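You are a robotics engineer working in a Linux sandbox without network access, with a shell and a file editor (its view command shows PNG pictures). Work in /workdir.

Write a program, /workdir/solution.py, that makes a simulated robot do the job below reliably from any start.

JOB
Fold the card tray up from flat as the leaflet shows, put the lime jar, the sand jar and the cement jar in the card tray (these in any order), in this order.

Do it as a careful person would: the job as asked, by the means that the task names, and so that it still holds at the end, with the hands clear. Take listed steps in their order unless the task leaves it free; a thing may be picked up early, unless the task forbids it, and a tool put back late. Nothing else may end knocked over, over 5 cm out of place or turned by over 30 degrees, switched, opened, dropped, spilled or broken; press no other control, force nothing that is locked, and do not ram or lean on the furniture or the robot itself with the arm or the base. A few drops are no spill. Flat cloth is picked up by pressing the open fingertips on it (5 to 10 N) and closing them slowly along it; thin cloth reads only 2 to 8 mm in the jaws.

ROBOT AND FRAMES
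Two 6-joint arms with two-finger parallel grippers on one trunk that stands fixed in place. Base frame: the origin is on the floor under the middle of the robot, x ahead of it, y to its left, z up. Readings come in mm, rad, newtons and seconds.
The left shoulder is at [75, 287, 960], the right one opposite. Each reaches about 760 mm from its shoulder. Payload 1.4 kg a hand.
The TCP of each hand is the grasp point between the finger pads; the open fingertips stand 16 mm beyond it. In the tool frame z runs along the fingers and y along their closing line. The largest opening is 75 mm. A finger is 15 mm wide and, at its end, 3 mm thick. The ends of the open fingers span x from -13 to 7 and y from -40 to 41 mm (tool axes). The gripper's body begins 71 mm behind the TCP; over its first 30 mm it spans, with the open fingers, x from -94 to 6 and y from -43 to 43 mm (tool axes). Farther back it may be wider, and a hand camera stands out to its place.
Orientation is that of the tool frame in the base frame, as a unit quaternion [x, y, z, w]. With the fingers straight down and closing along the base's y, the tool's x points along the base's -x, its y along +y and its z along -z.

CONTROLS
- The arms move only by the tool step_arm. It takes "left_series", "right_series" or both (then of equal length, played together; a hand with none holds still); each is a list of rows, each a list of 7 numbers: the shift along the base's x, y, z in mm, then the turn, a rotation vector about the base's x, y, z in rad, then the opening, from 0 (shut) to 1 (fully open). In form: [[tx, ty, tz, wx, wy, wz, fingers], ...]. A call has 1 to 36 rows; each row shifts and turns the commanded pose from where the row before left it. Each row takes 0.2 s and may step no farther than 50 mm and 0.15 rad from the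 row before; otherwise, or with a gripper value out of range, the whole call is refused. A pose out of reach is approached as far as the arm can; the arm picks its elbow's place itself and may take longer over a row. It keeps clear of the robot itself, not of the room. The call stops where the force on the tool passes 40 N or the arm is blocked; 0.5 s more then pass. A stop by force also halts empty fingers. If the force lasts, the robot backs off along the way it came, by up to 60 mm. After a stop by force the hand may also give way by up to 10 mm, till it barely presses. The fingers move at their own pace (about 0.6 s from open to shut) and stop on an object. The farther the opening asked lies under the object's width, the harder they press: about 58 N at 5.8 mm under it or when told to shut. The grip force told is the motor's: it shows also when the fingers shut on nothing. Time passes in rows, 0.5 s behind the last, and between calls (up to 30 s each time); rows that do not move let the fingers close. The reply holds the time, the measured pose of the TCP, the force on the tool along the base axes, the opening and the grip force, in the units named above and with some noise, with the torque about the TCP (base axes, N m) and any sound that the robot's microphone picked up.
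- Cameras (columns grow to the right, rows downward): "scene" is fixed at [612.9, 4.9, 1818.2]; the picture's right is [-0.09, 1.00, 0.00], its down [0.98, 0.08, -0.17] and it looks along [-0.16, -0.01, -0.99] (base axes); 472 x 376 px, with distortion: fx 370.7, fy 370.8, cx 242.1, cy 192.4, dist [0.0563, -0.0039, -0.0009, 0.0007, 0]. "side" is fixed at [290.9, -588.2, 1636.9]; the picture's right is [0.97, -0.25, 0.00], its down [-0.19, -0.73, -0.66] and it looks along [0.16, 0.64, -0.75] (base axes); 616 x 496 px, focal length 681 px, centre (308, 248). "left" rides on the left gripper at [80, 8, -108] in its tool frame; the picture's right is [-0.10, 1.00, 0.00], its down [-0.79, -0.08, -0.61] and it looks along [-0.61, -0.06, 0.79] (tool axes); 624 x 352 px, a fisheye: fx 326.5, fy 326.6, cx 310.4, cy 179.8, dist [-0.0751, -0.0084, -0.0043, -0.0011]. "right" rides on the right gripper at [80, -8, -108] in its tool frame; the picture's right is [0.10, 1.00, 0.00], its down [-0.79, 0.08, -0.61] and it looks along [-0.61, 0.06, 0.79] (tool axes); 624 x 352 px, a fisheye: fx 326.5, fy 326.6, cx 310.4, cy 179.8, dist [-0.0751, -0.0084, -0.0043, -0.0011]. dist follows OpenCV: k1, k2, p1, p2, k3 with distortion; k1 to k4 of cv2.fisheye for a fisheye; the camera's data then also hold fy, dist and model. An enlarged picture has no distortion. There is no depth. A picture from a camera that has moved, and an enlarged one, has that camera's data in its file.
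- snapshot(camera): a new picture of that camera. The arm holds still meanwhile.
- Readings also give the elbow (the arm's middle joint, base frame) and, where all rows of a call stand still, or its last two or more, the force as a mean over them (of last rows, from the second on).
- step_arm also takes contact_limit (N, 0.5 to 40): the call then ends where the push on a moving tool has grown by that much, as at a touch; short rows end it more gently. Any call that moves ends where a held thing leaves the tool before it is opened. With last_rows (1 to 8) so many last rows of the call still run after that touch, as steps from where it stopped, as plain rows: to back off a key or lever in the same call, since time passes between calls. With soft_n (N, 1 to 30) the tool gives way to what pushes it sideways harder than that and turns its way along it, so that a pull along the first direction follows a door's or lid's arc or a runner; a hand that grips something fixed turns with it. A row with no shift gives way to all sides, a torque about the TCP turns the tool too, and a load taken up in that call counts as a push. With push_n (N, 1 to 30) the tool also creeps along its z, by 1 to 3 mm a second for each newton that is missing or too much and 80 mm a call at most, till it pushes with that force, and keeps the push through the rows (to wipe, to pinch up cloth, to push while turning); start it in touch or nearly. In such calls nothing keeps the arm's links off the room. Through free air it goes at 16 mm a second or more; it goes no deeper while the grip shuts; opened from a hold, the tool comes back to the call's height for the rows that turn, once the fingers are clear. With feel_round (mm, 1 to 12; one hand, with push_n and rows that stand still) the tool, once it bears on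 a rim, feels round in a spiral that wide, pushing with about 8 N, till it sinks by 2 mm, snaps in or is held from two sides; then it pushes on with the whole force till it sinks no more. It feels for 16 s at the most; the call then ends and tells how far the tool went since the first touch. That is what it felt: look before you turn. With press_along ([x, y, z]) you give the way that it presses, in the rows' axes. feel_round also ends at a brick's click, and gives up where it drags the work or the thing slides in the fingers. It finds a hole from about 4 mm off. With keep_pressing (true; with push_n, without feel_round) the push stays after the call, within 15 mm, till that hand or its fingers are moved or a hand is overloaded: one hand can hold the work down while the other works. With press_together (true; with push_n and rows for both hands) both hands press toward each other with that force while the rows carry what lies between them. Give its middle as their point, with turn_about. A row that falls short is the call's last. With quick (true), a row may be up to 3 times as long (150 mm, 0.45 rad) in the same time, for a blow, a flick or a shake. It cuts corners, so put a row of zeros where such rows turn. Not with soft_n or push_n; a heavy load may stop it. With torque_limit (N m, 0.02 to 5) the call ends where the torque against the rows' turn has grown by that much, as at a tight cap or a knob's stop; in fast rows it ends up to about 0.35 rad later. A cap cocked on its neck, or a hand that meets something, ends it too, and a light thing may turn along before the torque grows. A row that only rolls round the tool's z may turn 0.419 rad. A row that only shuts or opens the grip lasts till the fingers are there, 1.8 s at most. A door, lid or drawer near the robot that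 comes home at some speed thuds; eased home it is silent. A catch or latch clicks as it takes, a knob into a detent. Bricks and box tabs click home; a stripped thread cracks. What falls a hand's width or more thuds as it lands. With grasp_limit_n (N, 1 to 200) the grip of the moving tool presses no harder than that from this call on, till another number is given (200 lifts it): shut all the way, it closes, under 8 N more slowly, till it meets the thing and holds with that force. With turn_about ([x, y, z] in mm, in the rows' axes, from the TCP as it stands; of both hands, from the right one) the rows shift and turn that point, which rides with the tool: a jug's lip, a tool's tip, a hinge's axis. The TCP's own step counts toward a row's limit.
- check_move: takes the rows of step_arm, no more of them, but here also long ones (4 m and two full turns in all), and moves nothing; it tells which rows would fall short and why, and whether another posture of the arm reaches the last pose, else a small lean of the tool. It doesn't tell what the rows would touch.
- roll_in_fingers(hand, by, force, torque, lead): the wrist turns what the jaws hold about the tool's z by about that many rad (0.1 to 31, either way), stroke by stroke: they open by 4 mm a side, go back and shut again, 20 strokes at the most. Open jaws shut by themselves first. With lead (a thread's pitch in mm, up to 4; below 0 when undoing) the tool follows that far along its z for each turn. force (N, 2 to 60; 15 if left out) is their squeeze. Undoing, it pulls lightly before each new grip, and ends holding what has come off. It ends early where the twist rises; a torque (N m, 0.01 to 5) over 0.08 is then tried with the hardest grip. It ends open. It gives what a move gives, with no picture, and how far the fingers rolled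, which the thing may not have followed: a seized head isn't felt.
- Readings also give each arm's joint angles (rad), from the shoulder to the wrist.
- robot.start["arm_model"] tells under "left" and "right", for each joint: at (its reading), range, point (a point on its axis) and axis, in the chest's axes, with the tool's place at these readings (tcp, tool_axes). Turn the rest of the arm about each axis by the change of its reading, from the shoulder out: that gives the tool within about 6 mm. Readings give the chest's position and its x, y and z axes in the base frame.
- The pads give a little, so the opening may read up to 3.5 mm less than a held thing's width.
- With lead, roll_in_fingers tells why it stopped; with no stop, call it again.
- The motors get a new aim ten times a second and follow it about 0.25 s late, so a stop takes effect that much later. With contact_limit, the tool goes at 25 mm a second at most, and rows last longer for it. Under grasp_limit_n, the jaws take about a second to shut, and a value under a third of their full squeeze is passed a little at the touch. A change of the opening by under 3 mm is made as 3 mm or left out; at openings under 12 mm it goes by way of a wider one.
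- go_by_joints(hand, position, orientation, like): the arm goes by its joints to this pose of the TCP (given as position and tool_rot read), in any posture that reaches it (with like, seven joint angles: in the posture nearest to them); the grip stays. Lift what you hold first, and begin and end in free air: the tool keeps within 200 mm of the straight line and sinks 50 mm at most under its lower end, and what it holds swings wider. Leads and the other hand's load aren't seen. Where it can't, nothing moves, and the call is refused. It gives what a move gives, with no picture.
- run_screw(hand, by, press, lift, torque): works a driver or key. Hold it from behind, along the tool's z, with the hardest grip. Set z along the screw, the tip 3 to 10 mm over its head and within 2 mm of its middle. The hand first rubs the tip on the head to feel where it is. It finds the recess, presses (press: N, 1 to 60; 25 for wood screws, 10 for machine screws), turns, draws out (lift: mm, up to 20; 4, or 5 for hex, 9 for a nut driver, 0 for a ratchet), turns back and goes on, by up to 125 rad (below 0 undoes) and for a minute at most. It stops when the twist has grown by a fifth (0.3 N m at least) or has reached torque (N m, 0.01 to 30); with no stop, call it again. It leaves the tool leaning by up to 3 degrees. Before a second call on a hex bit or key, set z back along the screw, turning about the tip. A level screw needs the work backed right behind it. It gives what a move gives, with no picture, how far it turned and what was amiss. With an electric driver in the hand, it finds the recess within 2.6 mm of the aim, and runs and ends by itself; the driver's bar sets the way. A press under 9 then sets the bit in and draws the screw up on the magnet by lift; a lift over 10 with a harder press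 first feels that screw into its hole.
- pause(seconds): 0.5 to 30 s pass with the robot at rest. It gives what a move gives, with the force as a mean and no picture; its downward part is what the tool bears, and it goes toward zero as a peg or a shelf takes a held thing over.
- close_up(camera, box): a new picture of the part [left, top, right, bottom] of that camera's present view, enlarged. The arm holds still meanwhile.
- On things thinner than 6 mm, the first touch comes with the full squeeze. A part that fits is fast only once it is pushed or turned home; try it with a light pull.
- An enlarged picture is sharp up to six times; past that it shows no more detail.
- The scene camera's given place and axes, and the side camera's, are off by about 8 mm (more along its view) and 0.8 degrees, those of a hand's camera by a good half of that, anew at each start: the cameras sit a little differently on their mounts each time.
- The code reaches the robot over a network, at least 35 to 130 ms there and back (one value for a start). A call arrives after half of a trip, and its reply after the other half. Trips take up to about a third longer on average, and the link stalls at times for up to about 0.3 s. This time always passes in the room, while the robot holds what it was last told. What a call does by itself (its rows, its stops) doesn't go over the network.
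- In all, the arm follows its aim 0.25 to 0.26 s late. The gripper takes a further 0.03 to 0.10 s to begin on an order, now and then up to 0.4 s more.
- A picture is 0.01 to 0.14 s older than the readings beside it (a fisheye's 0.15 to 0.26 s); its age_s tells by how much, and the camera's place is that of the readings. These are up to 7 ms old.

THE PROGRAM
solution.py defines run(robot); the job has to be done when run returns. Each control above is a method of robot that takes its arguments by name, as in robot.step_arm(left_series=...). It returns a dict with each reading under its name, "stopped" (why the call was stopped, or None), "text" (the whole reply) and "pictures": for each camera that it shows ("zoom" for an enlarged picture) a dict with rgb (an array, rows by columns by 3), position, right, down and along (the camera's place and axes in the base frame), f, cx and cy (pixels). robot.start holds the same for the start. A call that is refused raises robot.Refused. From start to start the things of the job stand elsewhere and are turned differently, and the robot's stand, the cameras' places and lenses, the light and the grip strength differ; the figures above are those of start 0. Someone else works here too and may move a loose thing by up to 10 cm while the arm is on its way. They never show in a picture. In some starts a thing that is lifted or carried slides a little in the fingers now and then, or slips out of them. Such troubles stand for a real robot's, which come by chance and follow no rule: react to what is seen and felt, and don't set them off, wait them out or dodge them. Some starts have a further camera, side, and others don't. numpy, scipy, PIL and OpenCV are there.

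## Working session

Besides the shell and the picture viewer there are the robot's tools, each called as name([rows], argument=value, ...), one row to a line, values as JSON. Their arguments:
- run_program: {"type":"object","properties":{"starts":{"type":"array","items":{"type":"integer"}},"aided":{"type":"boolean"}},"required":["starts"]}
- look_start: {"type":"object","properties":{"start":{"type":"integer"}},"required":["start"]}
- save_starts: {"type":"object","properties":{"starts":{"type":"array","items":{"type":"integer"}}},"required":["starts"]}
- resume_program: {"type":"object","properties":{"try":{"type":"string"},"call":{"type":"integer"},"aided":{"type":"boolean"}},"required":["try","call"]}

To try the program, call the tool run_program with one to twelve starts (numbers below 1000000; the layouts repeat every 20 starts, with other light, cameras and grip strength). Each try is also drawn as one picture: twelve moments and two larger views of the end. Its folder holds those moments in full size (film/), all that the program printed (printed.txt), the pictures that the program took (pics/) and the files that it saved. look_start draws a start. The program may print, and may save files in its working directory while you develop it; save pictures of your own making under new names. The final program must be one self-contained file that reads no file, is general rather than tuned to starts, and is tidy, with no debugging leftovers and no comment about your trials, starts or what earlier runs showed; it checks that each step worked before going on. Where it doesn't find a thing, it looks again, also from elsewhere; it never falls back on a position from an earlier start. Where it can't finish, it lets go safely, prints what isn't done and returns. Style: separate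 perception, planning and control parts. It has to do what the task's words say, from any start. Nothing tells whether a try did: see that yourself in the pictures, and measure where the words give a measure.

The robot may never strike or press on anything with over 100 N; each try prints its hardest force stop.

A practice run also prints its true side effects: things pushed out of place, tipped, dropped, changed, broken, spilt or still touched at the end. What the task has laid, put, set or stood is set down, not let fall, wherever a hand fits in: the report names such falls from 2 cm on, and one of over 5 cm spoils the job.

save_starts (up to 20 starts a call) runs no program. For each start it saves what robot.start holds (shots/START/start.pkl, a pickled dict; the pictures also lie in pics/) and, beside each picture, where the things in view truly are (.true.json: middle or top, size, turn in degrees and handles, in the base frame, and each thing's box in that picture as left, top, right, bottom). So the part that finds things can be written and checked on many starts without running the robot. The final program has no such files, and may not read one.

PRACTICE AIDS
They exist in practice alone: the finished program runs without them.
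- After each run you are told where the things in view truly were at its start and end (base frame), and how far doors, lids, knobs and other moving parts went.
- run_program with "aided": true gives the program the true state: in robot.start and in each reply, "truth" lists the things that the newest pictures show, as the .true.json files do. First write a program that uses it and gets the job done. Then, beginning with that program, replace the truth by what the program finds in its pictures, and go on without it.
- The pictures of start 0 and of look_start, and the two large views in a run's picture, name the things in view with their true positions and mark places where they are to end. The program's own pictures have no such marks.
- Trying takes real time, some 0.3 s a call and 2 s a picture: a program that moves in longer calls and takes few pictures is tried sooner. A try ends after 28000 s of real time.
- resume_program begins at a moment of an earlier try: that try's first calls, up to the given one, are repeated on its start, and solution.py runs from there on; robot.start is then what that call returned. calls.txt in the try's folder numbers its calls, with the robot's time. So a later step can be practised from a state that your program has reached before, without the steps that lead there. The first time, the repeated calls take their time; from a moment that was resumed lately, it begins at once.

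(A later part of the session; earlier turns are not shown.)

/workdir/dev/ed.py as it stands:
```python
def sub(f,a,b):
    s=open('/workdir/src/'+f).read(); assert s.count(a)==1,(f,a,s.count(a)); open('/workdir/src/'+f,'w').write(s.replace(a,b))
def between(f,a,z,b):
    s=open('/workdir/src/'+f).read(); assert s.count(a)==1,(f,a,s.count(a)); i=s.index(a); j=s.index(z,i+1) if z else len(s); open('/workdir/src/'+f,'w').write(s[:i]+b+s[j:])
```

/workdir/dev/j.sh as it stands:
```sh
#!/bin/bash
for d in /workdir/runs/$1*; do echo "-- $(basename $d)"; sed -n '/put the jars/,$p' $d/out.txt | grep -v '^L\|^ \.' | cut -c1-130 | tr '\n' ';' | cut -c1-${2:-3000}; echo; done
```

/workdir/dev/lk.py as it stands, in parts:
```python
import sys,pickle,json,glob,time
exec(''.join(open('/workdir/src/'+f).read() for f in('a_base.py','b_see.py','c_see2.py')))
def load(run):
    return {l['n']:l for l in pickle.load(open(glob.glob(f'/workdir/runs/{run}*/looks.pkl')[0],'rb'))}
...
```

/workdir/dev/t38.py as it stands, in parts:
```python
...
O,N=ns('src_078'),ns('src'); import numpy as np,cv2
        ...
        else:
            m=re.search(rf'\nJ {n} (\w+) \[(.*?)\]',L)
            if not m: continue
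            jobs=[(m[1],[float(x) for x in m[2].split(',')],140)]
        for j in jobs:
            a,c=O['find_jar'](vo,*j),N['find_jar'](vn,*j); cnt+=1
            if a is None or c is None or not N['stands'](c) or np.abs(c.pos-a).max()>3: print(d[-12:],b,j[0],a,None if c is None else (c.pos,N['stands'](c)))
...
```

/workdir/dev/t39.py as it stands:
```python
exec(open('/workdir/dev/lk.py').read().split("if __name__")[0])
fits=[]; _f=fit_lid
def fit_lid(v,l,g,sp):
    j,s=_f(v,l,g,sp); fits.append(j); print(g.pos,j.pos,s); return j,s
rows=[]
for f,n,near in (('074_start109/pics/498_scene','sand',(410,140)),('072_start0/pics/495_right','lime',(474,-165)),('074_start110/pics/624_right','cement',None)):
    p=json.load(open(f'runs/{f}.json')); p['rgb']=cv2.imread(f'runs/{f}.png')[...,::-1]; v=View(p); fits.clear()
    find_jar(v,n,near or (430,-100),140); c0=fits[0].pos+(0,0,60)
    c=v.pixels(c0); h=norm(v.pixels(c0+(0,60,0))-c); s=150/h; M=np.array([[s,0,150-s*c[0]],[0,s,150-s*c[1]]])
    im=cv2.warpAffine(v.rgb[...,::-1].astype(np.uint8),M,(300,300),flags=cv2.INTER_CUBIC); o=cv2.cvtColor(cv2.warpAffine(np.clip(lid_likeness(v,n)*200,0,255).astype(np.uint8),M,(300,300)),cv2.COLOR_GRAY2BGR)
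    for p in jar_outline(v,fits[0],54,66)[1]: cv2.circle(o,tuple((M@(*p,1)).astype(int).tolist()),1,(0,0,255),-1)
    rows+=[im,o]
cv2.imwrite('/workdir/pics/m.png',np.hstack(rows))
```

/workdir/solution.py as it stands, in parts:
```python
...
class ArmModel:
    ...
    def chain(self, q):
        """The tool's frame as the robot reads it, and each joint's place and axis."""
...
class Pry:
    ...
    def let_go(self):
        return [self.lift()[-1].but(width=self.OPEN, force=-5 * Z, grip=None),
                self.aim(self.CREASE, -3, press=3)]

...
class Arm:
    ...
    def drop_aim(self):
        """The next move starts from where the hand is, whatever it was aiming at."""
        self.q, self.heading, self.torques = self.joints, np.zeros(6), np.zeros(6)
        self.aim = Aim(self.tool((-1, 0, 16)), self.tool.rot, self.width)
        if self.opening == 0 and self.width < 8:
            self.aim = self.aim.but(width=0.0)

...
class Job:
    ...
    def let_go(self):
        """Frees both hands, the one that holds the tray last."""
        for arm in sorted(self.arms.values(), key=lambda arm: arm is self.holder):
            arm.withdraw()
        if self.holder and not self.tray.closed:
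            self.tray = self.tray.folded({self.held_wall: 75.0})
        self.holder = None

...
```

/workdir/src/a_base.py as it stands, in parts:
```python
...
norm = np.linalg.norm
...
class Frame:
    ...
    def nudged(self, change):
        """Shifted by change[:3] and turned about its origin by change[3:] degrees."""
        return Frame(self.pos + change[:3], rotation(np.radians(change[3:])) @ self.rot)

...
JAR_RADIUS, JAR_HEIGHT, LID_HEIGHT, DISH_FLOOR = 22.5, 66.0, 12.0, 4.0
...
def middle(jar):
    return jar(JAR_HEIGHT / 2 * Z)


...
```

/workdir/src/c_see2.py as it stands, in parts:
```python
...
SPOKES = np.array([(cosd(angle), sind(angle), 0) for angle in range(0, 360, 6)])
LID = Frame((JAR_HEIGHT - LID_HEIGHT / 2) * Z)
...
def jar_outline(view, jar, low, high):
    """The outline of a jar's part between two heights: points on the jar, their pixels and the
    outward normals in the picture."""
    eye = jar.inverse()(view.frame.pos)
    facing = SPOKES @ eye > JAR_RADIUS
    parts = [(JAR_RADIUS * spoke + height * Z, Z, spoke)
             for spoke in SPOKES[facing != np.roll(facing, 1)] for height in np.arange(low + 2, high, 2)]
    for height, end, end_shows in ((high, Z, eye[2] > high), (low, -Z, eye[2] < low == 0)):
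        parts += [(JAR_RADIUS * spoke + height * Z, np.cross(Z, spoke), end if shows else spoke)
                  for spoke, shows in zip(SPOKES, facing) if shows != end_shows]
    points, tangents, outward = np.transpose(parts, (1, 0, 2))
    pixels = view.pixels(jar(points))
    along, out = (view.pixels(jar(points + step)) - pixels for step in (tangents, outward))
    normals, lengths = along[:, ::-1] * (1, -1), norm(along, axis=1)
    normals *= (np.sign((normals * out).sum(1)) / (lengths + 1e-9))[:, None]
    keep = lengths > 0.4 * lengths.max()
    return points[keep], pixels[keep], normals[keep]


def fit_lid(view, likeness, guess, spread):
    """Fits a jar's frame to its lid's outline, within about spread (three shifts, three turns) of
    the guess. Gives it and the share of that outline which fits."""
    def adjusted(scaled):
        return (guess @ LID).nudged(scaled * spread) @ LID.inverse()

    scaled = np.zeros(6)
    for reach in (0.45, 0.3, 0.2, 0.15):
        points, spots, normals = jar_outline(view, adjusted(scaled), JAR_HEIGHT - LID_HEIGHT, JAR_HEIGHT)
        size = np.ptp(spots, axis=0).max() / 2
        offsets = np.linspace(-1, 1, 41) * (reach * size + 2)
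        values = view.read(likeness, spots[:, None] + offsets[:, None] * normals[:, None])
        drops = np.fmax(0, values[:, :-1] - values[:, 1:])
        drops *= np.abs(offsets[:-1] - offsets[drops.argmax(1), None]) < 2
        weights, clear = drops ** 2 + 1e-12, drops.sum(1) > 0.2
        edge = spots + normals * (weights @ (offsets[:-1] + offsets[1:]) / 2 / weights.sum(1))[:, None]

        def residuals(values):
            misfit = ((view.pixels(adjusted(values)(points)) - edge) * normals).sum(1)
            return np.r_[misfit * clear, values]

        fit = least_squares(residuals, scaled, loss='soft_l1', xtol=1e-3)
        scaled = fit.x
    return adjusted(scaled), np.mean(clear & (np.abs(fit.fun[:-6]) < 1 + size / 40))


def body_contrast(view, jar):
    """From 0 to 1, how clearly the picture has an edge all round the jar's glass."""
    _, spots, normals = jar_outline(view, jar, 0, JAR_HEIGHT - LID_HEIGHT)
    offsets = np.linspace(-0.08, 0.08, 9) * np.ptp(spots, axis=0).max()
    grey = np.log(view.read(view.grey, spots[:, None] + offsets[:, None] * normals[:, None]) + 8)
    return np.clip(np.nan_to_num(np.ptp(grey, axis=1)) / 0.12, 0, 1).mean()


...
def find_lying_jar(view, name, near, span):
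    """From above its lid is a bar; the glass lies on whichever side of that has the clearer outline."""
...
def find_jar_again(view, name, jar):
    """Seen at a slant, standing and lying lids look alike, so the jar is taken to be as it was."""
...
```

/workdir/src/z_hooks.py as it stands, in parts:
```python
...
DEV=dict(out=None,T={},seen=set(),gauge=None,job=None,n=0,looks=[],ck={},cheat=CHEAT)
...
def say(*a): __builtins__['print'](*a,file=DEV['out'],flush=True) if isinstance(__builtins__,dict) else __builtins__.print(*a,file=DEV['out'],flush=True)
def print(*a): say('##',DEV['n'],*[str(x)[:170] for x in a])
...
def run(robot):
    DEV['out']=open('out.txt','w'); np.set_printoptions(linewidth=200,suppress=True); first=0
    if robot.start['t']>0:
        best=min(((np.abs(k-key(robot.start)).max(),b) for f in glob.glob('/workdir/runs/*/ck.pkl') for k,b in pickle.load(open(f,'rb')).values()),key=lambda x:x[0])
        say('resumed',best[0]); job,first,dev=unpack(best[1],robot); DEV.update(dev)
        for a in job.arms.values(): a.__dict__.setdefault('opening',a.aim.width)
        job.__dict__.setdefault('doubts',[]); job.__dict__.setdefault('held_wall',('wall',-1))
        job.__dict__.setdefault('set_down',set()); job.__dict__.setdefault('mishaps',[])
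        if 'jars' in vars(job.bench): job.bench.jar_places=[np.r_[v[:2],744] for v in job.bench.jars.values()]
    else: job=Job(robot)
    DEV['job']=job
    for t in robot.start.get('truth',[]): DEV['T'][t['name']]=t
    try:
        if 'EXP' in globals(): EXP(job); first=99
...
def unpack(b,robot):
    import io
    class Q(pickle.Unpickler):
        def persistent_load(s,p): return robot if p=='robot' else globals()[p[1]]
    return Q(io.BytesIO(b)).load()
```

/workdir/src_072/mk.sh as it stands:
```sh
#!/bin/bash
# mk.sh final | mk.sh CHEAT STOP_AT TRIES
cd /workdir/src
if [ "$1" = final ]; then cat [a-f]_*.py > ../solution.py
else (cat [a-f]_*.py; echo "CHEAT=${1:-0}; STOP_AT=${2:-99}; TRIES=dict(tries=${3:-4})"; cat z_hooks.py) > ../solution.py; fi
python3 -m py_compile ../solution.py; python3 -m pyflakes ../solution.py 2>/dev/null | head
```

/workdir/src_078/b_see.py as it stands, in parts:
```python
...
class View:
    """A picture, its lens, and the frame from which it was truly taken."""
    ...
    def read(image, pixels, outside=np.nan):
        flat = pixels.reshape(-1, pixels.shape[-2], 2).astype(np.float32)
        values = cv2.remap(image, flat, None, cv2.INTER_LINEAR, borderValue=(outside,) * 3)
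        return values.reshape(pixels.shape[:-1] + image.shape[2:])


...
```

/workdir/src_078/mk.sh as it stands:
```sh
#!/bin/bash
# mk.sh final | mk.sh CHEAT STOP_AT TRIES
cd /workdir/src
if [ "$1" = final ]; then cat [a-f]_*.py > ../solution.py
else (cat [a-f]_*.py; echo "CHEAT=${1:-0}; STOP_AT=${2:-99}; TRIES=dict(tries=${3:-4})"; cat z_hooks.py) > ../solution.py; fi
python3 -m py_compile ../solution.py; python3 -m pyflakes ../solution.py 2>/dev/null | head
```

```bash
cd /workdir && bash dev/j.sh 080; cut -c1-150 runs/080*/out.txt | sed 's/| tray.*//; s/| err.*//' | grep -v '^L' | tail -46
```

```text
-- 080_start108
== 433 put the jars in the tray t 710.4;J 435 lime [350,-62,776] [-0.6  8.5 -0.8] tilt 17 yaw -67.0;J 435 sand [389,62,763] lying 97 [ 1.4 -2.3 -1.5] tilt 89 yaw 5.0;P 437 [0,105,0,15] to [325,-145,766] [ 0.43 -0.9   0.  ];J 442 sand [386,62,765] lying 96 [-0.8 -2.2  0.3] tilt 89 yaw 5.0;J 445 sand [387,59,767] lying 98 [-0.3 -4.6  2.2] tilt 89 yaw 5.0;J 464 lime [350,-62,776] [-0.6  8.5 -0.7] tilt 17 yaw -67.0;J 464 sand [324,-146,764] lying -66 [-0.4  1.5 -2.5] tilt 89 yaw -157.0;P 466 [90,38,0,6] to [-6,50,3] ;J 470 cement [439,-59,771] [-1.2  2.4 -1.9] ;J 473 cement [439,-60,772] [-1.7  1.3 -1. ] ;J 496 lime [350,-62,776] [-0.7  8.5 -0.7] tilt 17 yaw -67.0;J 496 sand [324,-146,764] lying -66 [-0.4  1.5 -2.5] tilt 89 yaw -157.0;P 498 [90,38,0,7] to [16,0,3] ;J 501 lime [349,-65,777] [-1.5  5.7  0.3] tilt 17 yaw -67.0;J 505 lime [349,-64,777] [-1.2  6.8  0.4] tilt 17 yaw -67.0;J 528 sand [324,-146,764] lying -66 [-0.4  1.5 -2.5] tilt 89 yaw -157.0;P 530 [0,50,0,7] to [330,-145,780] [0.14 0.   0.99];J 534 sand [324,-145,763] lying -68 [-0.5  2.9 -2.7] tilt 89 yaw -157.0;J 537 sand [323,-147,765] lying -65 [-1.   1.2 -1.2] tilt 89 yaw -157.0;P 559 [45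,15,0,49] to [-22,-70,3] ;J 563 sand [321,-145,775] [-0.1  1.1 -1.8] ;J 567 sand [321,-146,776] [-0.7  0.1 -0.8] ;DONE 588 928.6;

 . 499 take_jar r [-50,-173,107] d[-1,0,0] F[3,2,0] w69.7/0 
J 501 lime [349,-65,777] [-1.5  5.7  0.3] tilt 17 yaw -67.0
 . 502 take_jar r [-49,-152,78] d[1,0,0] F[-1,1,-1] w69.7/0 
J 505 lime [349,-64,777] [-1.2  6.8  0.4] tilt 17 yaw -67.0
 . 506 take_jar r [-50,-130,48] d[-2,-2,-1] F[4,2,-2] w69.7/0 
 . 507 take_jar r [-48,-129,49] d[1,0,0] F[0,1,-2] w43.9/49 
 . 508 move_jar r [-48,-131,132] d[1,-3,-1] F[1,0,4] w43.9/49 
 . 509 move_jar r [15,4,128] d[-1,-3,-4] F[5,5,2] w43.9/50 
 . 512 set_jar_down r [16,7,129] d[0,-1,-3] F[0,1,2] w43.9/49 
 . 514 set_jar_down r [14,6,68] d[-2,-1,2] F[0,0,0] w43.9/50 
 . 515 set_jar_down r [16,7,50] d[0,0,5] F[-1,0,-1] w43.9/50 
 . 516 set_jar_down r [16,8,51] d[0,1,6] F[0,-1,-1] w63.9/0 
 . 517 set_jar_down r [18,10,125] d[2,3,8] F[4,3,3] w63.9/0 
J 528 sand [324,-146,764] lying -66 [-0.4  1.5 -2.5] tilt 89 yaw -157.0
 . 529 move_jar l [-18,310,161] d[2,0,1] F[1,0,2] w74.5/0 
P 530 [0,50,0,7] to [330,-145,780] [0.14 0.   0.99]
 . 531 take_jar r [-59,-262,122] d[-1,-1,1] F[0,1,-1] w66.9/0 
 . 532 take_jar r [-59,-261,73] d[0,0,1] F[2,0,-1] w66.9/0 
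J 534 sand [324,-145,763] lying -68 [-0.5  2.9 -2.7] tilt 89 yaw -157.0
 . 535 take_jar r [-68,-239,41] d[1,-1,0] F[0,1,-1] w66.9/0 
J 537 sand [323,-147,765] lying -65 [-1.   1.2 -1.2] tilt 89 yaw -157.0
 . 538 take_jar r [-78,-216,15] d[-1,1,0] F[1,0,-1] w66.9/0 
 . 539 take_jar r [-79,-215,15] d[-1,2,-1] F[-1,0,0] w43.2/49 
 . 540 move_jar r [-77,-216,117] d[1,1,-3] F[1,0,4] w43.0/50 
 . 541 move_jar r [-66,-219,138] d[-4,-2,-5] F[-4,-3,2] w43.0/50 
 . 543 set_jar_down r [-62,-216,142] d[0,1,0] F[-1,0,2] w43.0/49 
 . 545 set_jar_down r [-63,-219,56] d[-1,-2,0] F[0,0,-1] w43.0/50 
 . 546 set_jar_down r [-62,-217,36] d[0,0,1] F[0,0,0] w43.0/49 
 . 547 set_jar_down r [-62,-218,36] d[0,-1,1] F[1,0,-1] w64.2/0 
 . 548 set_jar_down r [-56,-214,114] d[6,3,6] F[-1,-3,1] w64.2/0 
 . 558 move_jar l [-19,310,159] d[1,0,-1] F[4,1,1] w74.5/0 
P 559 [45,15,0,49] to [-22,-70,3] 
 . 560 take_jar r [-93,-229,116] d[-1,0,-2] F[-2,0,-1] w67.2/0 
J 563 sand [321,-145,775] [-0.1  1.1 -1.8] 
 . 564 take_jar r [-84,-221,81] d[0,-1,2] F[2,2,-1] w67.2/0 
J 567 sand [321,-146,776] [-0.7  0.1 -0.8] 
 . 568 take_jar r [-77,-216,47] d[1,-2,1] F[-1,0,-1] w67.2/0 
 . 569 take_jar r [-78,-216,45] d[0,-1,0] F[-3,-1,-1] w43.9/50 
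 . 570 move_jar r [-78,-217,130] d[0,-3,0] F[-1,1,2] w43.9/50 
 . 571 move_jar r [-22,-69,127] d[0,-2,-3] F[-2,-1,3] w43.9/49 
 . 574 set_jar_down r [-22,-67,131] d[0,0,1] F[1,1,2] w43.9/50 
 . 576 set_jar_down r [-24,-67,64] d[-2,-1,1] F[-1,-1,1] w43.9/49 
 . 577 set_jar_down r [-24,-67,43] d[-2,-1,1] F[-1,0,2] w43.9/50 
 . 578 set_jar_down r [-23,-67,44] d[-1,0,2] F[2,2,0] w63.9/0 
 . 579 set_jar_down r [-19,-65,120] d[3,2,5] F[-4,-4,1] w63.9/0 
DONE 588 928.6
```

resume_program(try="078_start113", call=457, aided=true)

```text
start 113: the program ran to its end; ended at 937 s after 124 calls; force stops 0; side effects: none; picture: runs/081_start113/film.png
truly, at the start (base frame, mm): card tray middle [415.0, 230.0, 741.0], turned -90.0 degrees; lime jar middle [426.0, -168.0, 777.0], turned -72.0 degrees; card tray inside top [419.0, 230.0, 743.0], turned -90.0 degrees; sand jar middle [504.0, -142.0, 777.0], turned -71.0 degrees; cement jar middle [582.0, -116.0, 777.0], turned -71.0 degrees; card tray right front ear middle [321.0, 95.0, 741.0], turned to 0.0 degrees (shut 90.0, open 0.0); card tray front wall middle [319.0, 230.0, 741.0], turned to 0.0 degrees (shut 90.0, open 0.0); jar tray middle [504.0, -142.0, 745.0], turned -72.0 degrees; card tray right inner wall middle [415.0, 28.0, 741.0], turned to 0.0 degrees (shut 90.0, open 0.0); card tray right outer wall middle [415.0, 92.0, 741.0], turned to 0.0 degrees (shut 90.0, open 0.0); card tray right wall top middle [415.0, 60.0, 741.0], turned to 0.0 degrees (shut 90.0, open 0.0); card tray left front ear middle [321.0, 365.0, 741.0], turned to 0.0 degrees (shut 90.0, open 0.0); card tray right back ear middle [509.0, 95.0, 741.0], turned to 0.0 degrees (shut 90.0, open 0.0); card tray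 back wall middle [511.0, 230.0, 741.0], turned to 0.0 degrees (shut 90.0, open 0.0); card tray left outer wall middle [415.0, 368.0, 741.0], turned to 0.0 degrees (shut 90.0, open 0.0); card tray left wall top middle [415.0, 400.0, 741.0], turned to 0.0 degrees (shut 90.0, open 0.0)
truly, at the end (base frame, mm): card tray middle [381.0, 73.0, 741.0], turned -89.0 degrees; lime jar middle [374.0, 121.0, 776.0], turned -43.0 degrees; card tray inside top [385.0, 73.0, 743.0], turned -89.0 degrees; sand jar middle [396.0, 70.0, 776.0], turned 41.0 degrees; cement jar middle [377.0, 18.0, 776.0], turned 160.0 degrees; card tray left wall top middle [380.0, 178.0, 800.0], turned to 82.9 degrees (shut 90.0, open 0.0); card tray left outer wall middle [380.0, 182.0, 771.0], turned to 89.6 degrees (shut 90.0, open 0.0); card tray left inner wall middle [380.0, 174.0, 772.0], turned to 96.3 degrees (shut 90.0, open 0.0); card tray right wall top middle [383.0, -32.0, 800.0], turned to 80.1 degrees (shut 90.0, open 0.0)
truly, parts that move: card tray right front ear turns from 90 (shut) to 0 (open) degrees: 0 at the start, 0 to 89.6 on the way, 89.6 at the end; card tray front wall turns from 90 (shut) to 0 (open) degrees: 0 at the start, 0 to 90.2 on the way, 90.2 at the end; card tray right inner wall turns from 90 (shut) to 0 (open) degrees: 0 at the start, 0 to 99.1 on the way, 99 at the end; card tray right outer wall turns from 90 (shut) to 0 (open) degrees: 0 at the start, 0 to 89.6 on the way, 89.6 at the end; card tray right wall top turns from 90 (shut) to 0 (open) degrees: 0 at the start, 0 to 80.1 on the way, 80.1 at the end; card tray left front ear turns from 90 (shut) to 0 (open) degrees: 0 at the start, 0 to 89.6 on the way, 89.6 at the end; card tray right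 back ear turns from 90 (shut) to 0 (open) degrees: 0 at the start, 0 to 0 on the way, 0 at the end; card tray back wall turns from 90 (shut) to 0 (open) degrees: 0 at the start, 0 to 89.3 on the way, 89.3 at the end
```

resume_program(try="074_start118", call=371, aided=true)

```text
start 118: the program ran to its end; ended at 885 s after 168 calls; force stops 1, the hardest at 40 N; side effects: jar lime was dropped, not set down; lime jar was let fall 9 cm into its place; picture: runs/082_start118/film.png
truly, at the start (base frame, mm): card tray middle [314.0, 124.0, 741.0], turned -87.0 degrees; lime jar middle [331.0, -201.0, 777.0], turned -89.0 degrees; card tray inside top [318.0, 124.0, 743.0], turned -87.0 degrees; sand jar middle [413.0, -200.0, 777.0], turned -89.0 degrees; cement jar middle [495.0, -199.0, 777.0], turned -89.0 degrees; jar tray middle [413.0, -200.0, 745.0], turned -89.0 degrees; card tray front wall middle [218.0, 119.0, 741.0], turned to 0.0 degrees (shut 90.0, open 0.0); card tray back wall middle [409.0, 130.0, 741.0], turned to 0.0 degrees (shut 90.0, open 0.0); card tray right outer wall middle [322.0, -13.0, 741.0], turned to 0.0 degrees (shut 90.0, open 0.0); card tray left outer wall middle [306.0, 261.0, 741.0], turned to 0.0 degrees (shut 90.0, open 0.0); card tray right inner wall middle [325.0, -77.0, 741.0], turned to 0.0 degrees (shut 90.0, open 0.0); card tray right front ear middle [227.0, -16.0, 741.0], turned to 0.0 degrees (shut 90.0, open 0.0); card tray left front ear middle [212.0, 253.0, 741.0], turned to 0.0 degrees (shut 90.0, open 0.0); card tray right back ear middle [416.0, -5.0, 741.0], turned to 0.0 degrees (shut 90.0, open 0.0); card tray left back ear middle [400.0, 264.0, 741.0], turned to 0.0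 degrees (shut 90.0, open 0.0); card tray right wall top middle [324.0, -45.0, 741.0], turned to 0.0 degrees (shut 90.0, open 0.0)
truly, at the end (base frame, mm): card tray middle [388.0, 62.0, 741.0], turned -91.0 degrees; lime jar middle [371.0, -86.0, 762.0], turned -2.0 degrees; card tray inside top [392.0, 62.0, 743.0], turned -91.0 degrees; sand jar middle [379.0, 111.0, 776.0], turned -45.0 degrees; cement jar middle [401.0, 62.0, 776.0], turned -44.0 degrees; card tray right wall top middle [387.0, -43.0, 800.0], turned to 82.2 degrees (shut 90.0, open 0.0); card tray right outer wall middle [387.0, -47.0, 771.0], turned to 89.6 degrees (shut 90.0, open 0.0); card tray right inner wall middle [387.0, -40.0, 772.0], turned to 97.0 degrees (shut 90.0, open 0.0); card tray right front ear middle [350.0, -43.0, 769.0], turned to 89.6 degrees (shut 90.0, open 0.0); jar tray middle [413.0, -200.0, 745.0], turned -89.0 degrees; card tray right back ear middle [424.0, -44.0, 770.0], turned to 89.6 degrees (shut 90.0, open 0.0); card tray front wall middle [322.0, 63.0, 771.0], turned to 90.4 degrees (shut 90.0, open 0.0); card tray left wall top middle [389.0, 167.0, 800.0], turned to 81.0 degrees (shut 90.0, open 0.0); card tray back wall middle [455.0, 61.0, 771.0], turned to 89.3 degrees (shut 90.0, open 0.0); card tray left outer wall middle [390.0, 170.0, 771.0], turned to 89.6 degrees (shut 90.0, open 0.0); card tray left front ear middle [353.0, 167.0, 769.0], turned to 89.6 degrees (shut 90.0, open 0.0)
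truly, parts that move: card tray front wall turns from 90 (shut) to 0 (open) degrees: 0 at the start, 0 to 130.2 on the way, 90.4 at the end; card tray back wall turns from 90 (shut) to 0 (open) degrees: 0 at the start, 0 to 153.1 on the way, 89.3 at the end; card tray right outer wall turns from 90 (shut) to 0 (open) degrees: 0 at the start, 0 to 91.4 on the way, 89.6 at the end; card tray left outer wall turns from 90 (shut) to 0 (open) degrees: 0 at the start, 0 to 90.5 on the way, 89.6 at the end; card tray right inner wall turns from 90 (shut) to 0 (open) degrees: 0 at the start, 0 to 104.3 on the way, 97 at the end; card tray right front ear turns from 90 (shut) to 0 (open) degrees: 0 at the start, 0 to 147.7 on the way, 89.6 at the end; card tray left front ear turns from 90 (shut) to 0 (open) degrees: 0 at the start, 0 to 148.9 on the way, 89.6 at the end; card tray right back ear turns from 90 (shut) to 0 (open) degrees: 0 at the start, -44.6 to 145.6 on the way, 89.6 at the end
```

```bash
cd /workdir && bash dev/j.sh 081 1500; bash dev/j.sh 082 3500; ls runs | tail -4
```

```text
-- 081_start113
== 457 put the jars in the tray t 758.9;J 459 cement [412,-95,763] lying -147 [-1.4  0.6  1.5] tilt 89 yaw -60.0;P 461 [90,15,0,7] to [-6,50,3] ;J 465 lime [404,0,774] [-1.2  1.4 -1.9] ;J 468 lime [405,-1,775] [-0.8  0.7 -1.4] ;J 491 cement [413,-95,763] lying -147 [-1.2  0.4  1.5] tilt 89 yaw -60.0;P 493 [-25,28,0,6] to [16,0,3] ;J 496 sand [475,-52,772] [ 0.9 -1.9 -1. ] ;J 499 sand [475,-54,772] [ 0.8 -3.3 -0.5] ;J 521 cement [412,-95,763] lying -148 [-1.3  0.4  1.5] tilt 89 yaw -60.0;P 523 [180,-50,0,15] to [431,-164,780] [0.   0.14 0.99];J 528 cement [416,-94,763] lying -147 [1.9 1.2 1.1] tilt 89 yaw -60.0;J 532 cement [415,-94,763] lying -146 [1.7 1.7 1.2] tilt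 89 yaw -60.0;P 553 [45,15,0,62] to [-6,-50,3] ;J 556 cement [433,-163,773] [ 1.9  1.2 -3.9] ;J 559 cement [432,-165,775] [ 1.4 -0.2 -2.3] ;DONE 581 937.2;

-- 082_start118
== 371 put the jars in the tray t 637.6;P 382 [45,28,0,16] to [-6,50,3] ;J 385 sand [416,-198,777] [-0.7  1.1  0.3] ;J 389 sand [414,-199,777] [-2.1  0.4  0.2] ;P 412 [45,28,0,76] to [16,0,3] ;J 415 lime [333,-200,777] [-1.2  1.4 -0.2] ;J 418 lime [333,-201,778] [-1.6  0.7  0.9] ;  ! STOP 422 stopped in row 9 (right hand): the held thing left the tool; the commanded pose is now the measured one;## 422 moving the lime jar: stopped in row 9 (right hand): the held thing left the tool; the commanded pose is now the measured on;J 430 lime [372,-86,763] lying -91 [-1.7 -0.3  1.5] tilt 89 yaw -2.0;P 432 [45,15,0,76] to [16,0,3] ;J 435 cement [498,-196,775] [-0.3  1.2 -2.1] ;J 438 cement [497,-197,776] [-1.   0.4 -1. ] ;J 458 lime [371,-86,763] lying -90 [-1.8 -0.2  1.5] tilt 89 yaw -2.0;P 461 [0,50,0,7] to [336,-202,780] [0.14 0.   0.99];J 465 lime None  tilt 89 yaw -2.0;## 465 moving the lime jar: the hand does not see it;J 475 lime [372,-86,763] lying -91 [-1.7 -0.3  1.5] tilt 89 yaw -2.0;P 477 [0,50,0,7] to [336,-202,780] [0.14 0.   0.99];J 481 lime None  tilt 89 yaw -2.0;## 481 moving the lime jar: the hand does not see it;J 492 lime [371,-86,763] lying -90 [-1.8 -0.2  1.5] tilt 89 yaw -2.0;P 494 [0,50,0,7] to [336,-202,780] [0.14 0.   0.99];J 498 lime None  tilt 89 yaw -2.0;## 498 moving the lime jar: the hand does not see it;J 508 lime [371,-86,763] lying -91 [-1.7 -0.2  1.5] tilt 89 yaw -2.0;P 511 [0,50,0,7] to [336,-202,780] [0.14 0.   0.99];J 515 lime None  tilt 89 yaw -2.0;## 515 moving the lime jar: the hand does not see it;J 526 lime [371,-86,763] lying -91 [-1.8 -0.2  1.5] tilt 89 yaw -2.0;P 528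 [0,50,0,7] to [336,-202,780] [0.14 0.   0.99];J 532 lime None  tilt 89 yaw -2.0;## 532 moving the lime jar: the hand does not see it;## 537 put the jars in the tray: not all the jars stand in the tray;FAILED put the jars in the tray;

079_start108
080_start108
081_start113
082_start118
```

```bash
cd /workdir && ls runs/082*/pics | grep 'right.png' | tr '\n' ' '; f=$(ls runs/082*/pics/*right.png | tail -1); cp $f pics/m.png; echo $f
```

```text
434_right.png 438_right.png 466_right.png 469_right.png 486_right.png 489_right.png 517_right.png 534_right.png 552_right.png 569_right.png 587_right.png runs/082_start118/pics/587_right.png
```

View /workdir/pics/m.png

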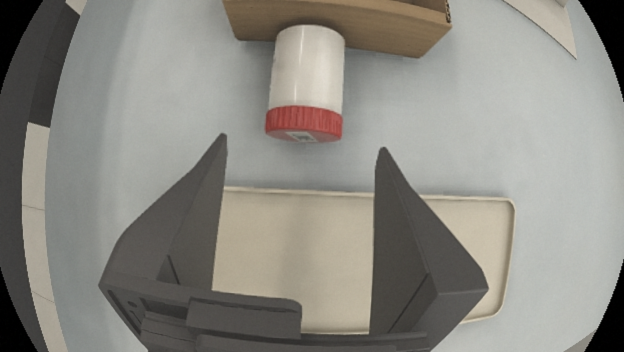

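```bash
cd /workdir && python3 - <<'E'
exec(open('dev/ed.py').read())
sub('c_see2.py','''    """The outline of a jar's part between two heights: points on the jar, their pixels and the
    outward normals in the picture."""''','''    """The outline of a jar's part between two heights: points on the jar, their pixels and the
    outward normals in the picture. An end that is only grazed shows no clear rim."""''')
sub('c_see2.py','''        parts += [(JAR_RADIUS * spoke + height * Z, np.cross(Z, spoke), end if shows else spoke)
                  for spoke, shows in zip(SPOKES, facing) if shows != end_shows]''','''        if not end_shows or abs(eye[2] - height) > 0.6 * norm(eye[:2]):
            parts += [(JAR_RADIUS * spoke + height * Z, np.cross(Z, spoke), end if shows else spoke)
                      for spoke, shows in zip(SPOKES, facing) if shows != end_shows]''')
E
python3 dev/t36.py 077 078 | cut -c1-120 | grep ' 89 \|None\|077 2'
cat > dev/t42.py <<'E'
exec(open('/workdir/dev/lk.py').read().split("if __name__")[0])
np.set_printoptions(suppress=True,precision=1,linewidth=200)
_f=fit_lid
def fit_lid(v,l,g,sp):
    j,s=_f(v,l,g,sp); print('   ',middle(j),round(np.degrees(np.arctan2(*j.rot[1::-1,2]))),round(s,2),round(body_contrast(v,j),2)); return j,s
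for f,n,near in (('082_start118/pics/587_right','lime',(371,-86)),('082_start118/pics/517_right','lime',(371,-86))):
    p=json.load(open(f'runs/{f}.json')); p['rgb']=cv2.imread(f'runs/{f}.png')[...,::-1]; v=View(p)
    j=find_lying_jar(v,n,near,140); print(f)
    for d in((3,3,0),(-4,2,0),(0,-5,0)): find_jar_again(v,n,j.nudged(np.array([*d,0,0,3.])))
E
python3 dev/t42.py
```

```text
077 0 sand 89 U0.37 L1.00/1.00 L1.00/0.52 (array([ 2. , -0.4, -1.5]), 99) 0.3s
077 1 sand 89 U0.22 L1.00/1.00 L0.94/0.63 (array([ 1.2, -1.2, -1.5]), 98) 0.2s
077 2 lime 17 U1.00 L0.56/0.60 L0.41 None 0.1s
077 3 sand 89 U0.10 L0.94/1.00 L0.78/0.66 (array([ 0. , -1.1, -1.5]), 97) 0.1s
077 4 cement 0 U0.98 L0.16 L0.39 None 0.1s
077 6 sand 89 U0.22 L0.94/0.99 L1.00/0.79 (array([ 0.2, -0.1, -1.1]), 98) 0.1s
078 0 cement 89 U0.39 L1.00/0.28 L1.00/0.91 (array([-0.9,  1.4,  1.5]), -147) 0.2s
078 1 cement 89 U0.24 L1.00/0.30 L1.00/1.00 (array([-1.2,  0.4,  1.5]), -148) 0.2s
078 4 cement 89 U0.13 L1.00/0.32 L0.98/1.00 (array([-1.7,  0.5,  1.5]), -147) 0.1s
078 7 cement 89 U0.20 L1.00/0.49 L1.00/0.92 (array([-0.3, -2.5,  1.5]), -148) 0.1s
    [ 363.8 -136.2  763.5] 91 1.0 0.46
    [362.6 -81.9 763.4] -89 1.0 1.0
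082_start118/pics/587_right
    [362.6 -81.9 763.3] -89 1.0 1.0
    [362.6 -81.9 763.3] -89 1.0 1.0
    [362.6 -81.9 763.3] -89 1.0 1.0
    [ 363.9 -136.5  763.5] 91 1.0 0.46
    [362.8 -82.2 763.4] -89 1.0 1.0
082_start118/pics/517_right
    [362.7 -82.2 763.3] -89 1.0 1.0
    [362.7 -82.2 763.3] -89 1.0 1.0
    [362.8 -82.2 763.3] -89 1.0 1.0
```

```bash
cd /workdir && python3 - <<'E'
exec(open('dev/ed.py').read())
sub('c_see2.py','''    the guess. Gives it and the share of that outline which fits."""''','''    the guess; the colour may bleed a little. Gives it and the share of that outline which fits."""''')
sub('c_see2.py','nudged(scaled * spread) @ LID','nudged(scaled[:6] * spread) @ LID')
sub('c_see2.py','''    scaled = np.zeros(6)
''','''    scaled = np.zeros(7)
''')
sub('c_see2.py','''            return np.r_[misfit * clear, values]
''','''            return np.r_[(misfit + 0.3 * values[6]) * clear, values]
''')
sub('c_see2.py','fit.fun[:-6]','fit.fun[:-7]')
E
python3 dev/t36.py 077 078 | cut -c1-120 | sed 's/array//; s/ 0\.[0-9]s//' | paste - - | column -t -s$'\t'; python3 dev/t39.py 2>&1 | head -2
python3 - <<'E'
s=open('/workdir/dev/t38.py').read()
a=s.index("            m=re.search(rf'"); b=s.index("        for j in jobs:")
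s=s[:a]+"            jobs=[(k,np.array(p['position'])+np.array(p['along'])*150,140) for k in N['LID_COLOURS']]\n"+s[b:]
s=s.replace("N['find_jar'](vn,*j); cnt+=1","N['find_jar' if 'scene' in b else 'find_standing_jar'](vn,*j); cnt+=1\n            if a is None and c is None or 'scene' not in b and np.hypot(*((a if a is not None else c.pos)-j[1])[:2])>70: continue")
open('/workdir/dev/t38.py','w').write(s)
E
python3 dev/t38.py | cut -c1-150
```

```text
[392. 144. 744.] [388.8278757  145.62913621 744.05023931] 1.0
[ 470. -169.  744.] [ 474.93869102 -165.25934919  745.99130314] 1.0
s/072_start1 396_right.json lime [ 429.7 -196.   732.4] None
s/072_start1 425_right.json lime None (array([ 427. , -198.6,  729.2]), np.True_)
s/072_start1 480_right.json cement None (array([ 582. , -145.5,  731.7]), np.True_)
s/072_start1 483_right.json cement None (array([ 583. , -148.2,  733. ]), np.True_)
s/072_start5 471_right.json cement [381.6 -74.5 751.5] (array([381.6, -71.4, 748.9]), np.True_)
s/072_start5 530_right.json lime [537.1 -98.8 754.8] (array([542.1, -93.8, 749.4]), np.True_)
s/072_start5 561_right.json lime [537.8 -96.2 754.5] (array([544.2, -89.7, 747.6]), np.True_)
s/072_start5 591_right.json lime [535.1 -96.5 754.4] (array([540.9, -90.5, 748. ]), np.True_)
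074_start107 473_scene.json sand None (array([404.6,  61.9, 744.1]), np.True_)
074_start107 503_scene.json sand None (array([404.5,  61.6, 744.1]), np.True_)
074_start109 441_right.json lime [273.4 -87.2 750. ] (array([274.1, -84.1, 747.2]), np.True_)
074_start109 441_right.json sand [353.5 -87.7 753.5] (array([362.6, -77.6, 744.3]), np.True_)
074_start109 444_right.json sand [356.2 -84.  749.8] (array([354.7, -87.1, 748.4]), np.True_)
074_start109 498_scene.json sand None (array([388.8, 145.6, 744.1]), np.True_)
074_start109 533_scene.json sand None (array([389. , 145.4, 744. ]), np.True_)
074_start113 512_right.json cement [ 583.  -111.9  751.2] (array([ 589.2, -105.3,  744.8]), np.True_)
074_start113 515_right.json cement [ 580.4 -113.8  750.9] (array([ 584. , -110.2,  747.1]), np.True_)
074_start113 536_scene.json sand [409.4  51.4 747.3] (array([410.4,  50.8, 744.1]), np.True_)
074_start116 616_scene.json sand [398.3  66.5 747.2] (array([399.1,  65.8, 744.1]), np.True_)
074_start118 477_scene.json lime None (array([378.6, -58.5, 763.5]), np.False_)
074_start118 524_scene.json lime None (array([378.4, -58.5, 763.5]), np.False_)
074_start118 554_scene.json lime None (array([378.5, -58.5, 763.5]), np.False_)
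074_start118 576_scene.json lime None (array([378.7, -58.5, 763.5]), np.False_)
0 97 [ 0.3  0.2 -0.3  0. ] [0.7 0.8 1.  0. ]
1 203 [ 0.1  0.  -0.3  1. ] [0.3 0.2 0.8 0. ]bash: column: command not found
```

```bash
cd /workdir && sed -i 's/misfit + 0.3 \* values\[6\]/misfit + 0.15 * values[6]/' src/c_see2.py && python3 dev/t36.py 077 078 | cut -c1-120 | sed 's/array//; s/ 0\.[0-9]s//' | paste - - ; python3 dev/t38.py | cut -c1-150 | grep -v 118; bash src/mk.sh 0 99 1
```

```text
077 0 lime 17 U1.00 (([-0.2,  9. , -0.1]), '')	077 0 sand 89 U0.32 L1.00/1.00 L1.00/0.51 (([ 1.7,  0.1, -1.5]), 99)
077 0 cement 0 U1.00 (([-0.1,  1.3,  3.8]), '')	077 1 lime 17 U1.00 (([-0.8,  8.7, -0.3]), '')
077 1 sand 89 U0.18 L1.00/1.00 L0.96/0.63 (([ 1.2, -1. , -1.5]), 98)	077 1 cement 0 U1.00 (([-0.4,  1.1,  3.6]), '')
077 2 lime 17 U1.00 (([-1.2,  8.5, -1. ]), '')	077 3 sand 89 U0.13 L0.94/1.00 L0.96/0.66 (([ 0.1, -0.8, -1.5]), 97)
077 4 cement 0 U0.98 (([-0.6,  0.5,  2.9]), '')	077 5 lime 17 U1.00 (([-1. ,  7.2, -2.3]), '')
077 6 sand 89 U0.23 L1.00/0.99 L1.00/0.79 (([ 0.2, -0.1, -1.5]), 97)	077 7 cement 0 U0.98 (([ 1.9, -0.7, -5.2]), '')
078 0 lime 0 U1.00 (([ 1.1, -1.1,  1.2]), '')	078 0 sand 0 U1.00 (([-2.2,  0.6,  4. ]), '')
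078 0 cement 89 U0.43 L1.00/0.27 L1.00/0.91 (([-0.8,  1.2,  1.5]), -147)	078 1 lime 0 U1.00 (([-0.6, -0.8,  1.4]), '')
078 1 sand 0 U1.00 (([-2.2, -0. ,  3.5]), '')	078 1 cement 89 U0.26 L1.00/0.30 L1.00/0.99 (([-1.2,  0.4,  1.5]), -148)
078 2 lime 0 U1.00 (([-1.8,  0.1,  2.2]), '')	078 3 sand 0 U0.87 (([-2.6,  0.2,  2.6]), '')
078 4 cement 89 U0.09 L1.00/0.32 L1.00/1.00 (([-1.7,  0.5,  1.5]), -147)	078 5 lime 0 U1.00 (([ 0.2, -0.4,  1.8]), '')
078 6 sand 0 U0.62 (([5.9, 0.6, 1.7]), '')	078 7 cement 89 U0.20 L1.00/0.49 L1.00/0.92 (([-0.3, -2.4,  1.5]), -147)
s/072_start1 396_right.json lime [ 429.7 -196.   732.4] None
074_start107 473_scene.json sand None (array([404.5,  61.9, 744.2]), np.True_)
074_start107 503_scene.json sand None (array([404.5,  61.6, 744.2]), np.True_)
074_start109 444_right.json sand [356.2 -84.  749.8] (array([354.6, -87.3, 748.5]), np.True_)
074_start109 498_scene.json sand None (array([388.8, 145.6, 744.1]), np.True_)
074_start109 533_scene.json sand None (array([388.9, 145.4, 744.1]), np.True_)
074_start113 515_right.json cement [ 580.4 -113.8  750.9] (array([ 583.8, -110.4,  747.2]), np.True_)
074_start113 536_scene.json sand [409.4  51.4 747.3] (array([410.4,  50.9, 744.3]), np.True_)
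0 104 [ 0.2  0.3 -0.3  0. ] [0.5 0.6 0.6 0. ]
1 204 [ 0.1 -0.  -0.4  1. ] [0.2 0.2 0.8 0. ]
```

resume_program(try="074_start118", call=371, aided=true)

```text
start 118: the program ran to its end; ended at 774 s after 96 calls; force stops 0; side effects: none; picture: runs/083_start118/film.png
truly, at the start (base frame, mm): card tray middle [314.0, 124.0, 741.0], turned -87.0 degrees; lime jar middle [331.0, -201.0, 777.0], turned -89.0 degrees; card tray inside top [318.0, 124.0, 743.0], turned -87.0 degrees; sand jar middle [413.0, -200.0, 777.0], turned -89.0 degrees; cement jar middle [495.0, -199.0, 777.0], turned -89.0 degrees; jar tray middle [413.0, -200.0, 745.0], turned -89.0 degrees; card tray front wall middle [218.0, 119.0, 741.0], turned to 0.0 degrees (shut 90.0, open 0.0); card tray back wall middle [409.0, 130.0, 741.0], turned to 0.0 degrees (shut 90.0, open 0.0); card tray right outer wall middle [322.0, -13.0, 741.0], turned to 0.0 degrees (shut 90.0, open 0.0); card tray left outer wall middle [306.0, 261.0, 741.0], turned to 0.0 degrees (shut 90.0, open 0.0); card tray right inner wall middle [325.0, -77.0, 741.0], turned to 0.0 degrees (shut 90.0, open 0.0); card tray right front ear middle [227.0, -16.0, 741.0], turned to 0.0 degrees (shut 90.0, open 0.0); card tray left front ear middle [212.0, 253.0, 741.0], turned to 0.0 degrees (shut 90.0, open 0.0); card tray right back ear middle [416.0, -5.0, 741.0], turned to 0.0 degrees (shut 90.0, open 0.0); card tray left back ear middle [400.0, 264.0, 741.0], turned to 0.0 degrees (shut 90.0, open 0.0); card tray right wall top middle [324.0, -45.0, 741.0], turned to 0.0 degrees (shut 90.0, open 0.0)
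truly, at the end (base frame, mm): card tray middle [388.0, 62.0, 741.0], turned -91.0 degrees; lime jar middle [402.0, 63.0, 776.0], turned -45.0 degrees; card tray inside top [392.0, 62.0, 743.0], turned -91.0 degrees; sand jar middle [381.0, 110.0, 776.0], turned -45.0 degrees; cement jar middle [378.0, 12.0, 776.0], turned -45.0 degrees; jar tray middle [413.0, -200.0, 745.0], turned -89.0 degrees; card tray left wall top middle [390.0, 167.0, 800.0], turned to 81.0 degrees (shut 90.0, open 0.0); card tray left outer wall middle [390.0, 171.0, 771.0], turned to 89.6 degrees (shut 90.0, open 0.0); card tray left inner wall middle [390.0, 163.0, 772.0], turned to 98.2 degrees (shut 90.0, open 0.0); card tray right wall top middle [386.0, -43.0, 800.0], turned to 82.1 degrees (shut 90.0, open 0.0)
truly, parts that move: card tray front wall turns from 90 (shut) to 0 (open) degrees: 0 at the start, 0 to 90.4 on the way, 90.4 at the end; card tray back wall turns from 90 (shut) to 0 (open) degrees: 0 at the start, 0 to 89.3 on the way, 89.3 at the end; card tray right outer wall turns from 90 (shut) to 0 (open) degrees: 0 at the start, 0 to 89.6 on the way, 89.6 at the end; card tray left outer wall turns from 90 (shut) to 0 (open) degrees: 0 at the start, 0 to 89.6 on the way, 89.6 at the end; card tray right inner wall turns from 90 (shut) to 0 (open) degrees: 0 at the start, 0 to 97.1 on the way, 97.1 at the end; card tray right front ear turns from 90 (shut) to 0 (open) degrees: 0 at the start, 0 to 0 on the way, 0 at the end; card tray left front ear turns from 90 (shut) to 0 (open) degrees: 0 at the start, 0 to 89.6 on the way, 89.6 at the end; card tray right back ear turns from 90 (shut) to 0 (open) degrees: 0 at the start, 0 to 0 on the way, 0 at the end
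```

```bash
cd /workdir && python3 - <<'E'
exec(open('dev/ed.py').read())
sub('z_hooks.py',"        say('resumed',best[0]); job,first,dev=unpack(best[1],robot); DEV.update(dev)\n","""        if 'CK' in globals(): best=(0,pickle.load(open(glob.glob(f'/workdir/runs/{CK[0]}*/ck.pkl')[0],'rb'))[CK[1]][1])
        say('resumed',best[0]); job,first,dev=unpack(best[1],robot); DEV.update(dev)
        if 'CK' in globals():
            job.link.readings.update(robot.start); job.holder=None; DEV['n']=CK[2]
            for a in job.arms.values(): a.command=a.model.chain(a.joints)[0]; a.opening=a.width; a.drop_aim()
            job.let_go()
""")
E
bash src/mk.sh 0 99 1; echo "
CK=('082',371,422)" >> solution.py; sed -n '420,424p' runs/082*/calls.txt | cut -c1-160
```

```text
420 707.7 s step_arm
421 709.5 s step_arm
422 712.3 s step_arm
423 713.6 s step_arm
424 715.0 s step_arm
```

resume_program(try="082_start118", call=422, aided=true)

```text
start 118: the program crashed; ended at 714 s after 1 calls; force stops 0; side effects: jar lime is still touched; picture: runs/084_start118/film.png
truly, at the start (base frame, mm): card tray middle [314.0, 124.0, 741.0], turned -87.0 degrees; lime jar middle [331.0, -201.0, 777.0], turned -89.0 degrees; card tray inside top [318.0, 124.0, 743.0], turned -87.0 degrees; sand jar middle [413.0, -200.0, 777.0], turned -89.0 degrees; cement jar middle [495.0, -199.0, 777.0], turned -89.0 degrees; jar tray middle [413.0, -200.0, 745.0], turned -89.0 degrees; card tray front wall middle [218.0, 119.0, 741.0], turned to 0.0 degrees (shut 90.0, open 0.0); card tray back wall middle [409.0, 130.0, 741.0], turned to 0.0 degrees (shut 90.0, open 0.0); card tray right outer wall middle [322.0, -13.0, 741.0], turned to 0.0 degrees (shut 90.0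, open 0.0); card tray left outer wall middle [306.0, 261.0, 741.0], turned to 0.0 degrees (shut 90.0, open 0.0); card tray right inner wall middle [325.0, -77.0, 741.0], turned to 0.0 degrees (shut 90.0, open 0.0); card tray right front ear middle [227.0, -16.0, 741.0], turned to 0.0 degrees (shut 90.0, open 0.0); card tray left front ear middle [212.0, 253.0, 741.0], turned to 0.0 degrees (shut 90.0, open 0.0); card tray right back ear middle [416.0, -5.0, 741.0], turned to 0.0 degrees (shut 90.0, open 0.0); card tray left back ear middle [400.0, 264.0, 741.0], turned to 0.0 degrees (shut 90.0, open 0.0); card tray right wall top middle [324.0, -45.0, 741.0], turned to 0.0 degrees (shut 90.0, open 0.0)
truly, at the end (base frame, mm): card tray middle [388.0, 62.0, 741.0], turned -91.0 degrees; lime jar middle [402.0, 59.0, 861.0], turned -45.0 degrees; card tray inside top [392.0, 62.0, 743.0], turned -91.0 degrees; sand jar middle [379.0, 111.0, 776.0], turned -45.0 degrees; cement jar middle [495.0, -199.0, 777.0], turned -89.0 degrees; card tray back wall middle [455.0, 61.0, 771.0], turned to 89.3 degrees (shut 90.0, open 0.0); card tray right wall top middle [387.0, -43.0, 800.0], turned to 82.1 degrees (shut 90.0, open 0.0); card tray front wall middle [322.0, 63.0, 771.0], turned to 90.4 degrees (shut 90.0, open 0.0); card tray left wall top middle [389.0, 167.0, 800.0], turned to 81.0 degrees (shut 90.0, open 0.0); card tray right inner wall middle [387.0, -40.0, 772.0], turned to 97.1 degrees (shut 90.0, open 0.0); card tray right back ear middle [424.0, -44.0, 770.0], turned to 89.6 degrees (shut 90.0, open 0.0); card tray right outer wall middle [387.0, -47.0, 771.0], turned to 89.6 degrees (shut 90.0, open 0.0); card tray left inner wall middle [389.0,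 163.0, 772.0], turned to 98.2 degrees (shut 90.0, open 0.0); card tray left back ear middle [427.0, 166.0, 770.0], turned to 89.6 degrees (shut 90.0, open 0.0); card tray left outer wall middle [390.0, 170.0, 771.0], turned to 89.6 degrees (shut 90.0, open 0.0); card tray left front ear middle [353.0, 167.0, 769.0], turned to 89.6 degrees (shut 90.0, open 0.0)
truly, parts that move: card tray front wall turns from 90 (shut) to 0 (open) degrees: 0 at the start, 0 to 90.4 on the way, 90.4 at the end; card tray back wall turns from 90 (shut) to 0 (open) degrees: 0 at the start, 0 to 89.3 on the way, 89.3 at the end; card tray right outer wall turns from 90 (shut) to 0 (open) degrees: 0 at the start, 0 to 89.6 on the way, 89.6 at the end; card tray left outer wall turns from 90 (shut) to 0 (open) degrees: 0 at the start, 0 to 89.6 on the way, 89.6 at the end; card tray right inner wall turns from 90 (shut) to 0 (open) degrees: 0 at the start, 0 to 97.1 on the way, 97.1 at the end; card tray right front ear turns from 90 (shut) to 0 (open) degrees: 0 at the start, 0 to 0 on the way, 0 at the end; card tray left front ear turns from 90 (shut) to 0 (open) degrees: 0 at the start, 0 to 89.6 on the way, 89.6 at the end; card tray right back ear turns from 90 (shut) to 0 (open) degrees: 0 at the start, 0 to 89.6 on the way, 89.6 at the end
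Traceback (most recent call last):
  File "solution.py", line 1829, in run
    job.let_go()
    ~~~~~~~~~~^^
  File "solution.py", line 1297, in let_go
    arm.withdraw()
    ~~~~~~~~~~~~^^
  File "solution.py", line 1221, in withdraw
    self.move(BASE, [self.aim.but(width=opening)], hold=3, grasp_limit_n=NO_GRIP_LIMIT)
    ~~~~~~~~~^^^^^^^^^^^^^^^^^^^^^^^^^^^^^^^^^^^^^^^^^^^^^^^^^^^^^^^^^^^^^^^^^^^^^^^^^^
  File "solution.py", line 1143, in move
    self.play(plan + plan[-1:] * hold, **options)
    ~~~~~~~~~^^^^^^^^^^^^^^^^^^^^^^^^^^^^^^^^^^^^
  File "solution.py", line 1776, in play
    j=DEV['job']; fr=j.tray.frame if j.tray else BASE; inv=fr.inverse(); a=self.aim.placed(inv); m=inv(self.tool(self.aim.offset)); t=true_tray()
                                     ^^^^^^
AttributeError: 'NoneType' object has no attribute 'tray'
```

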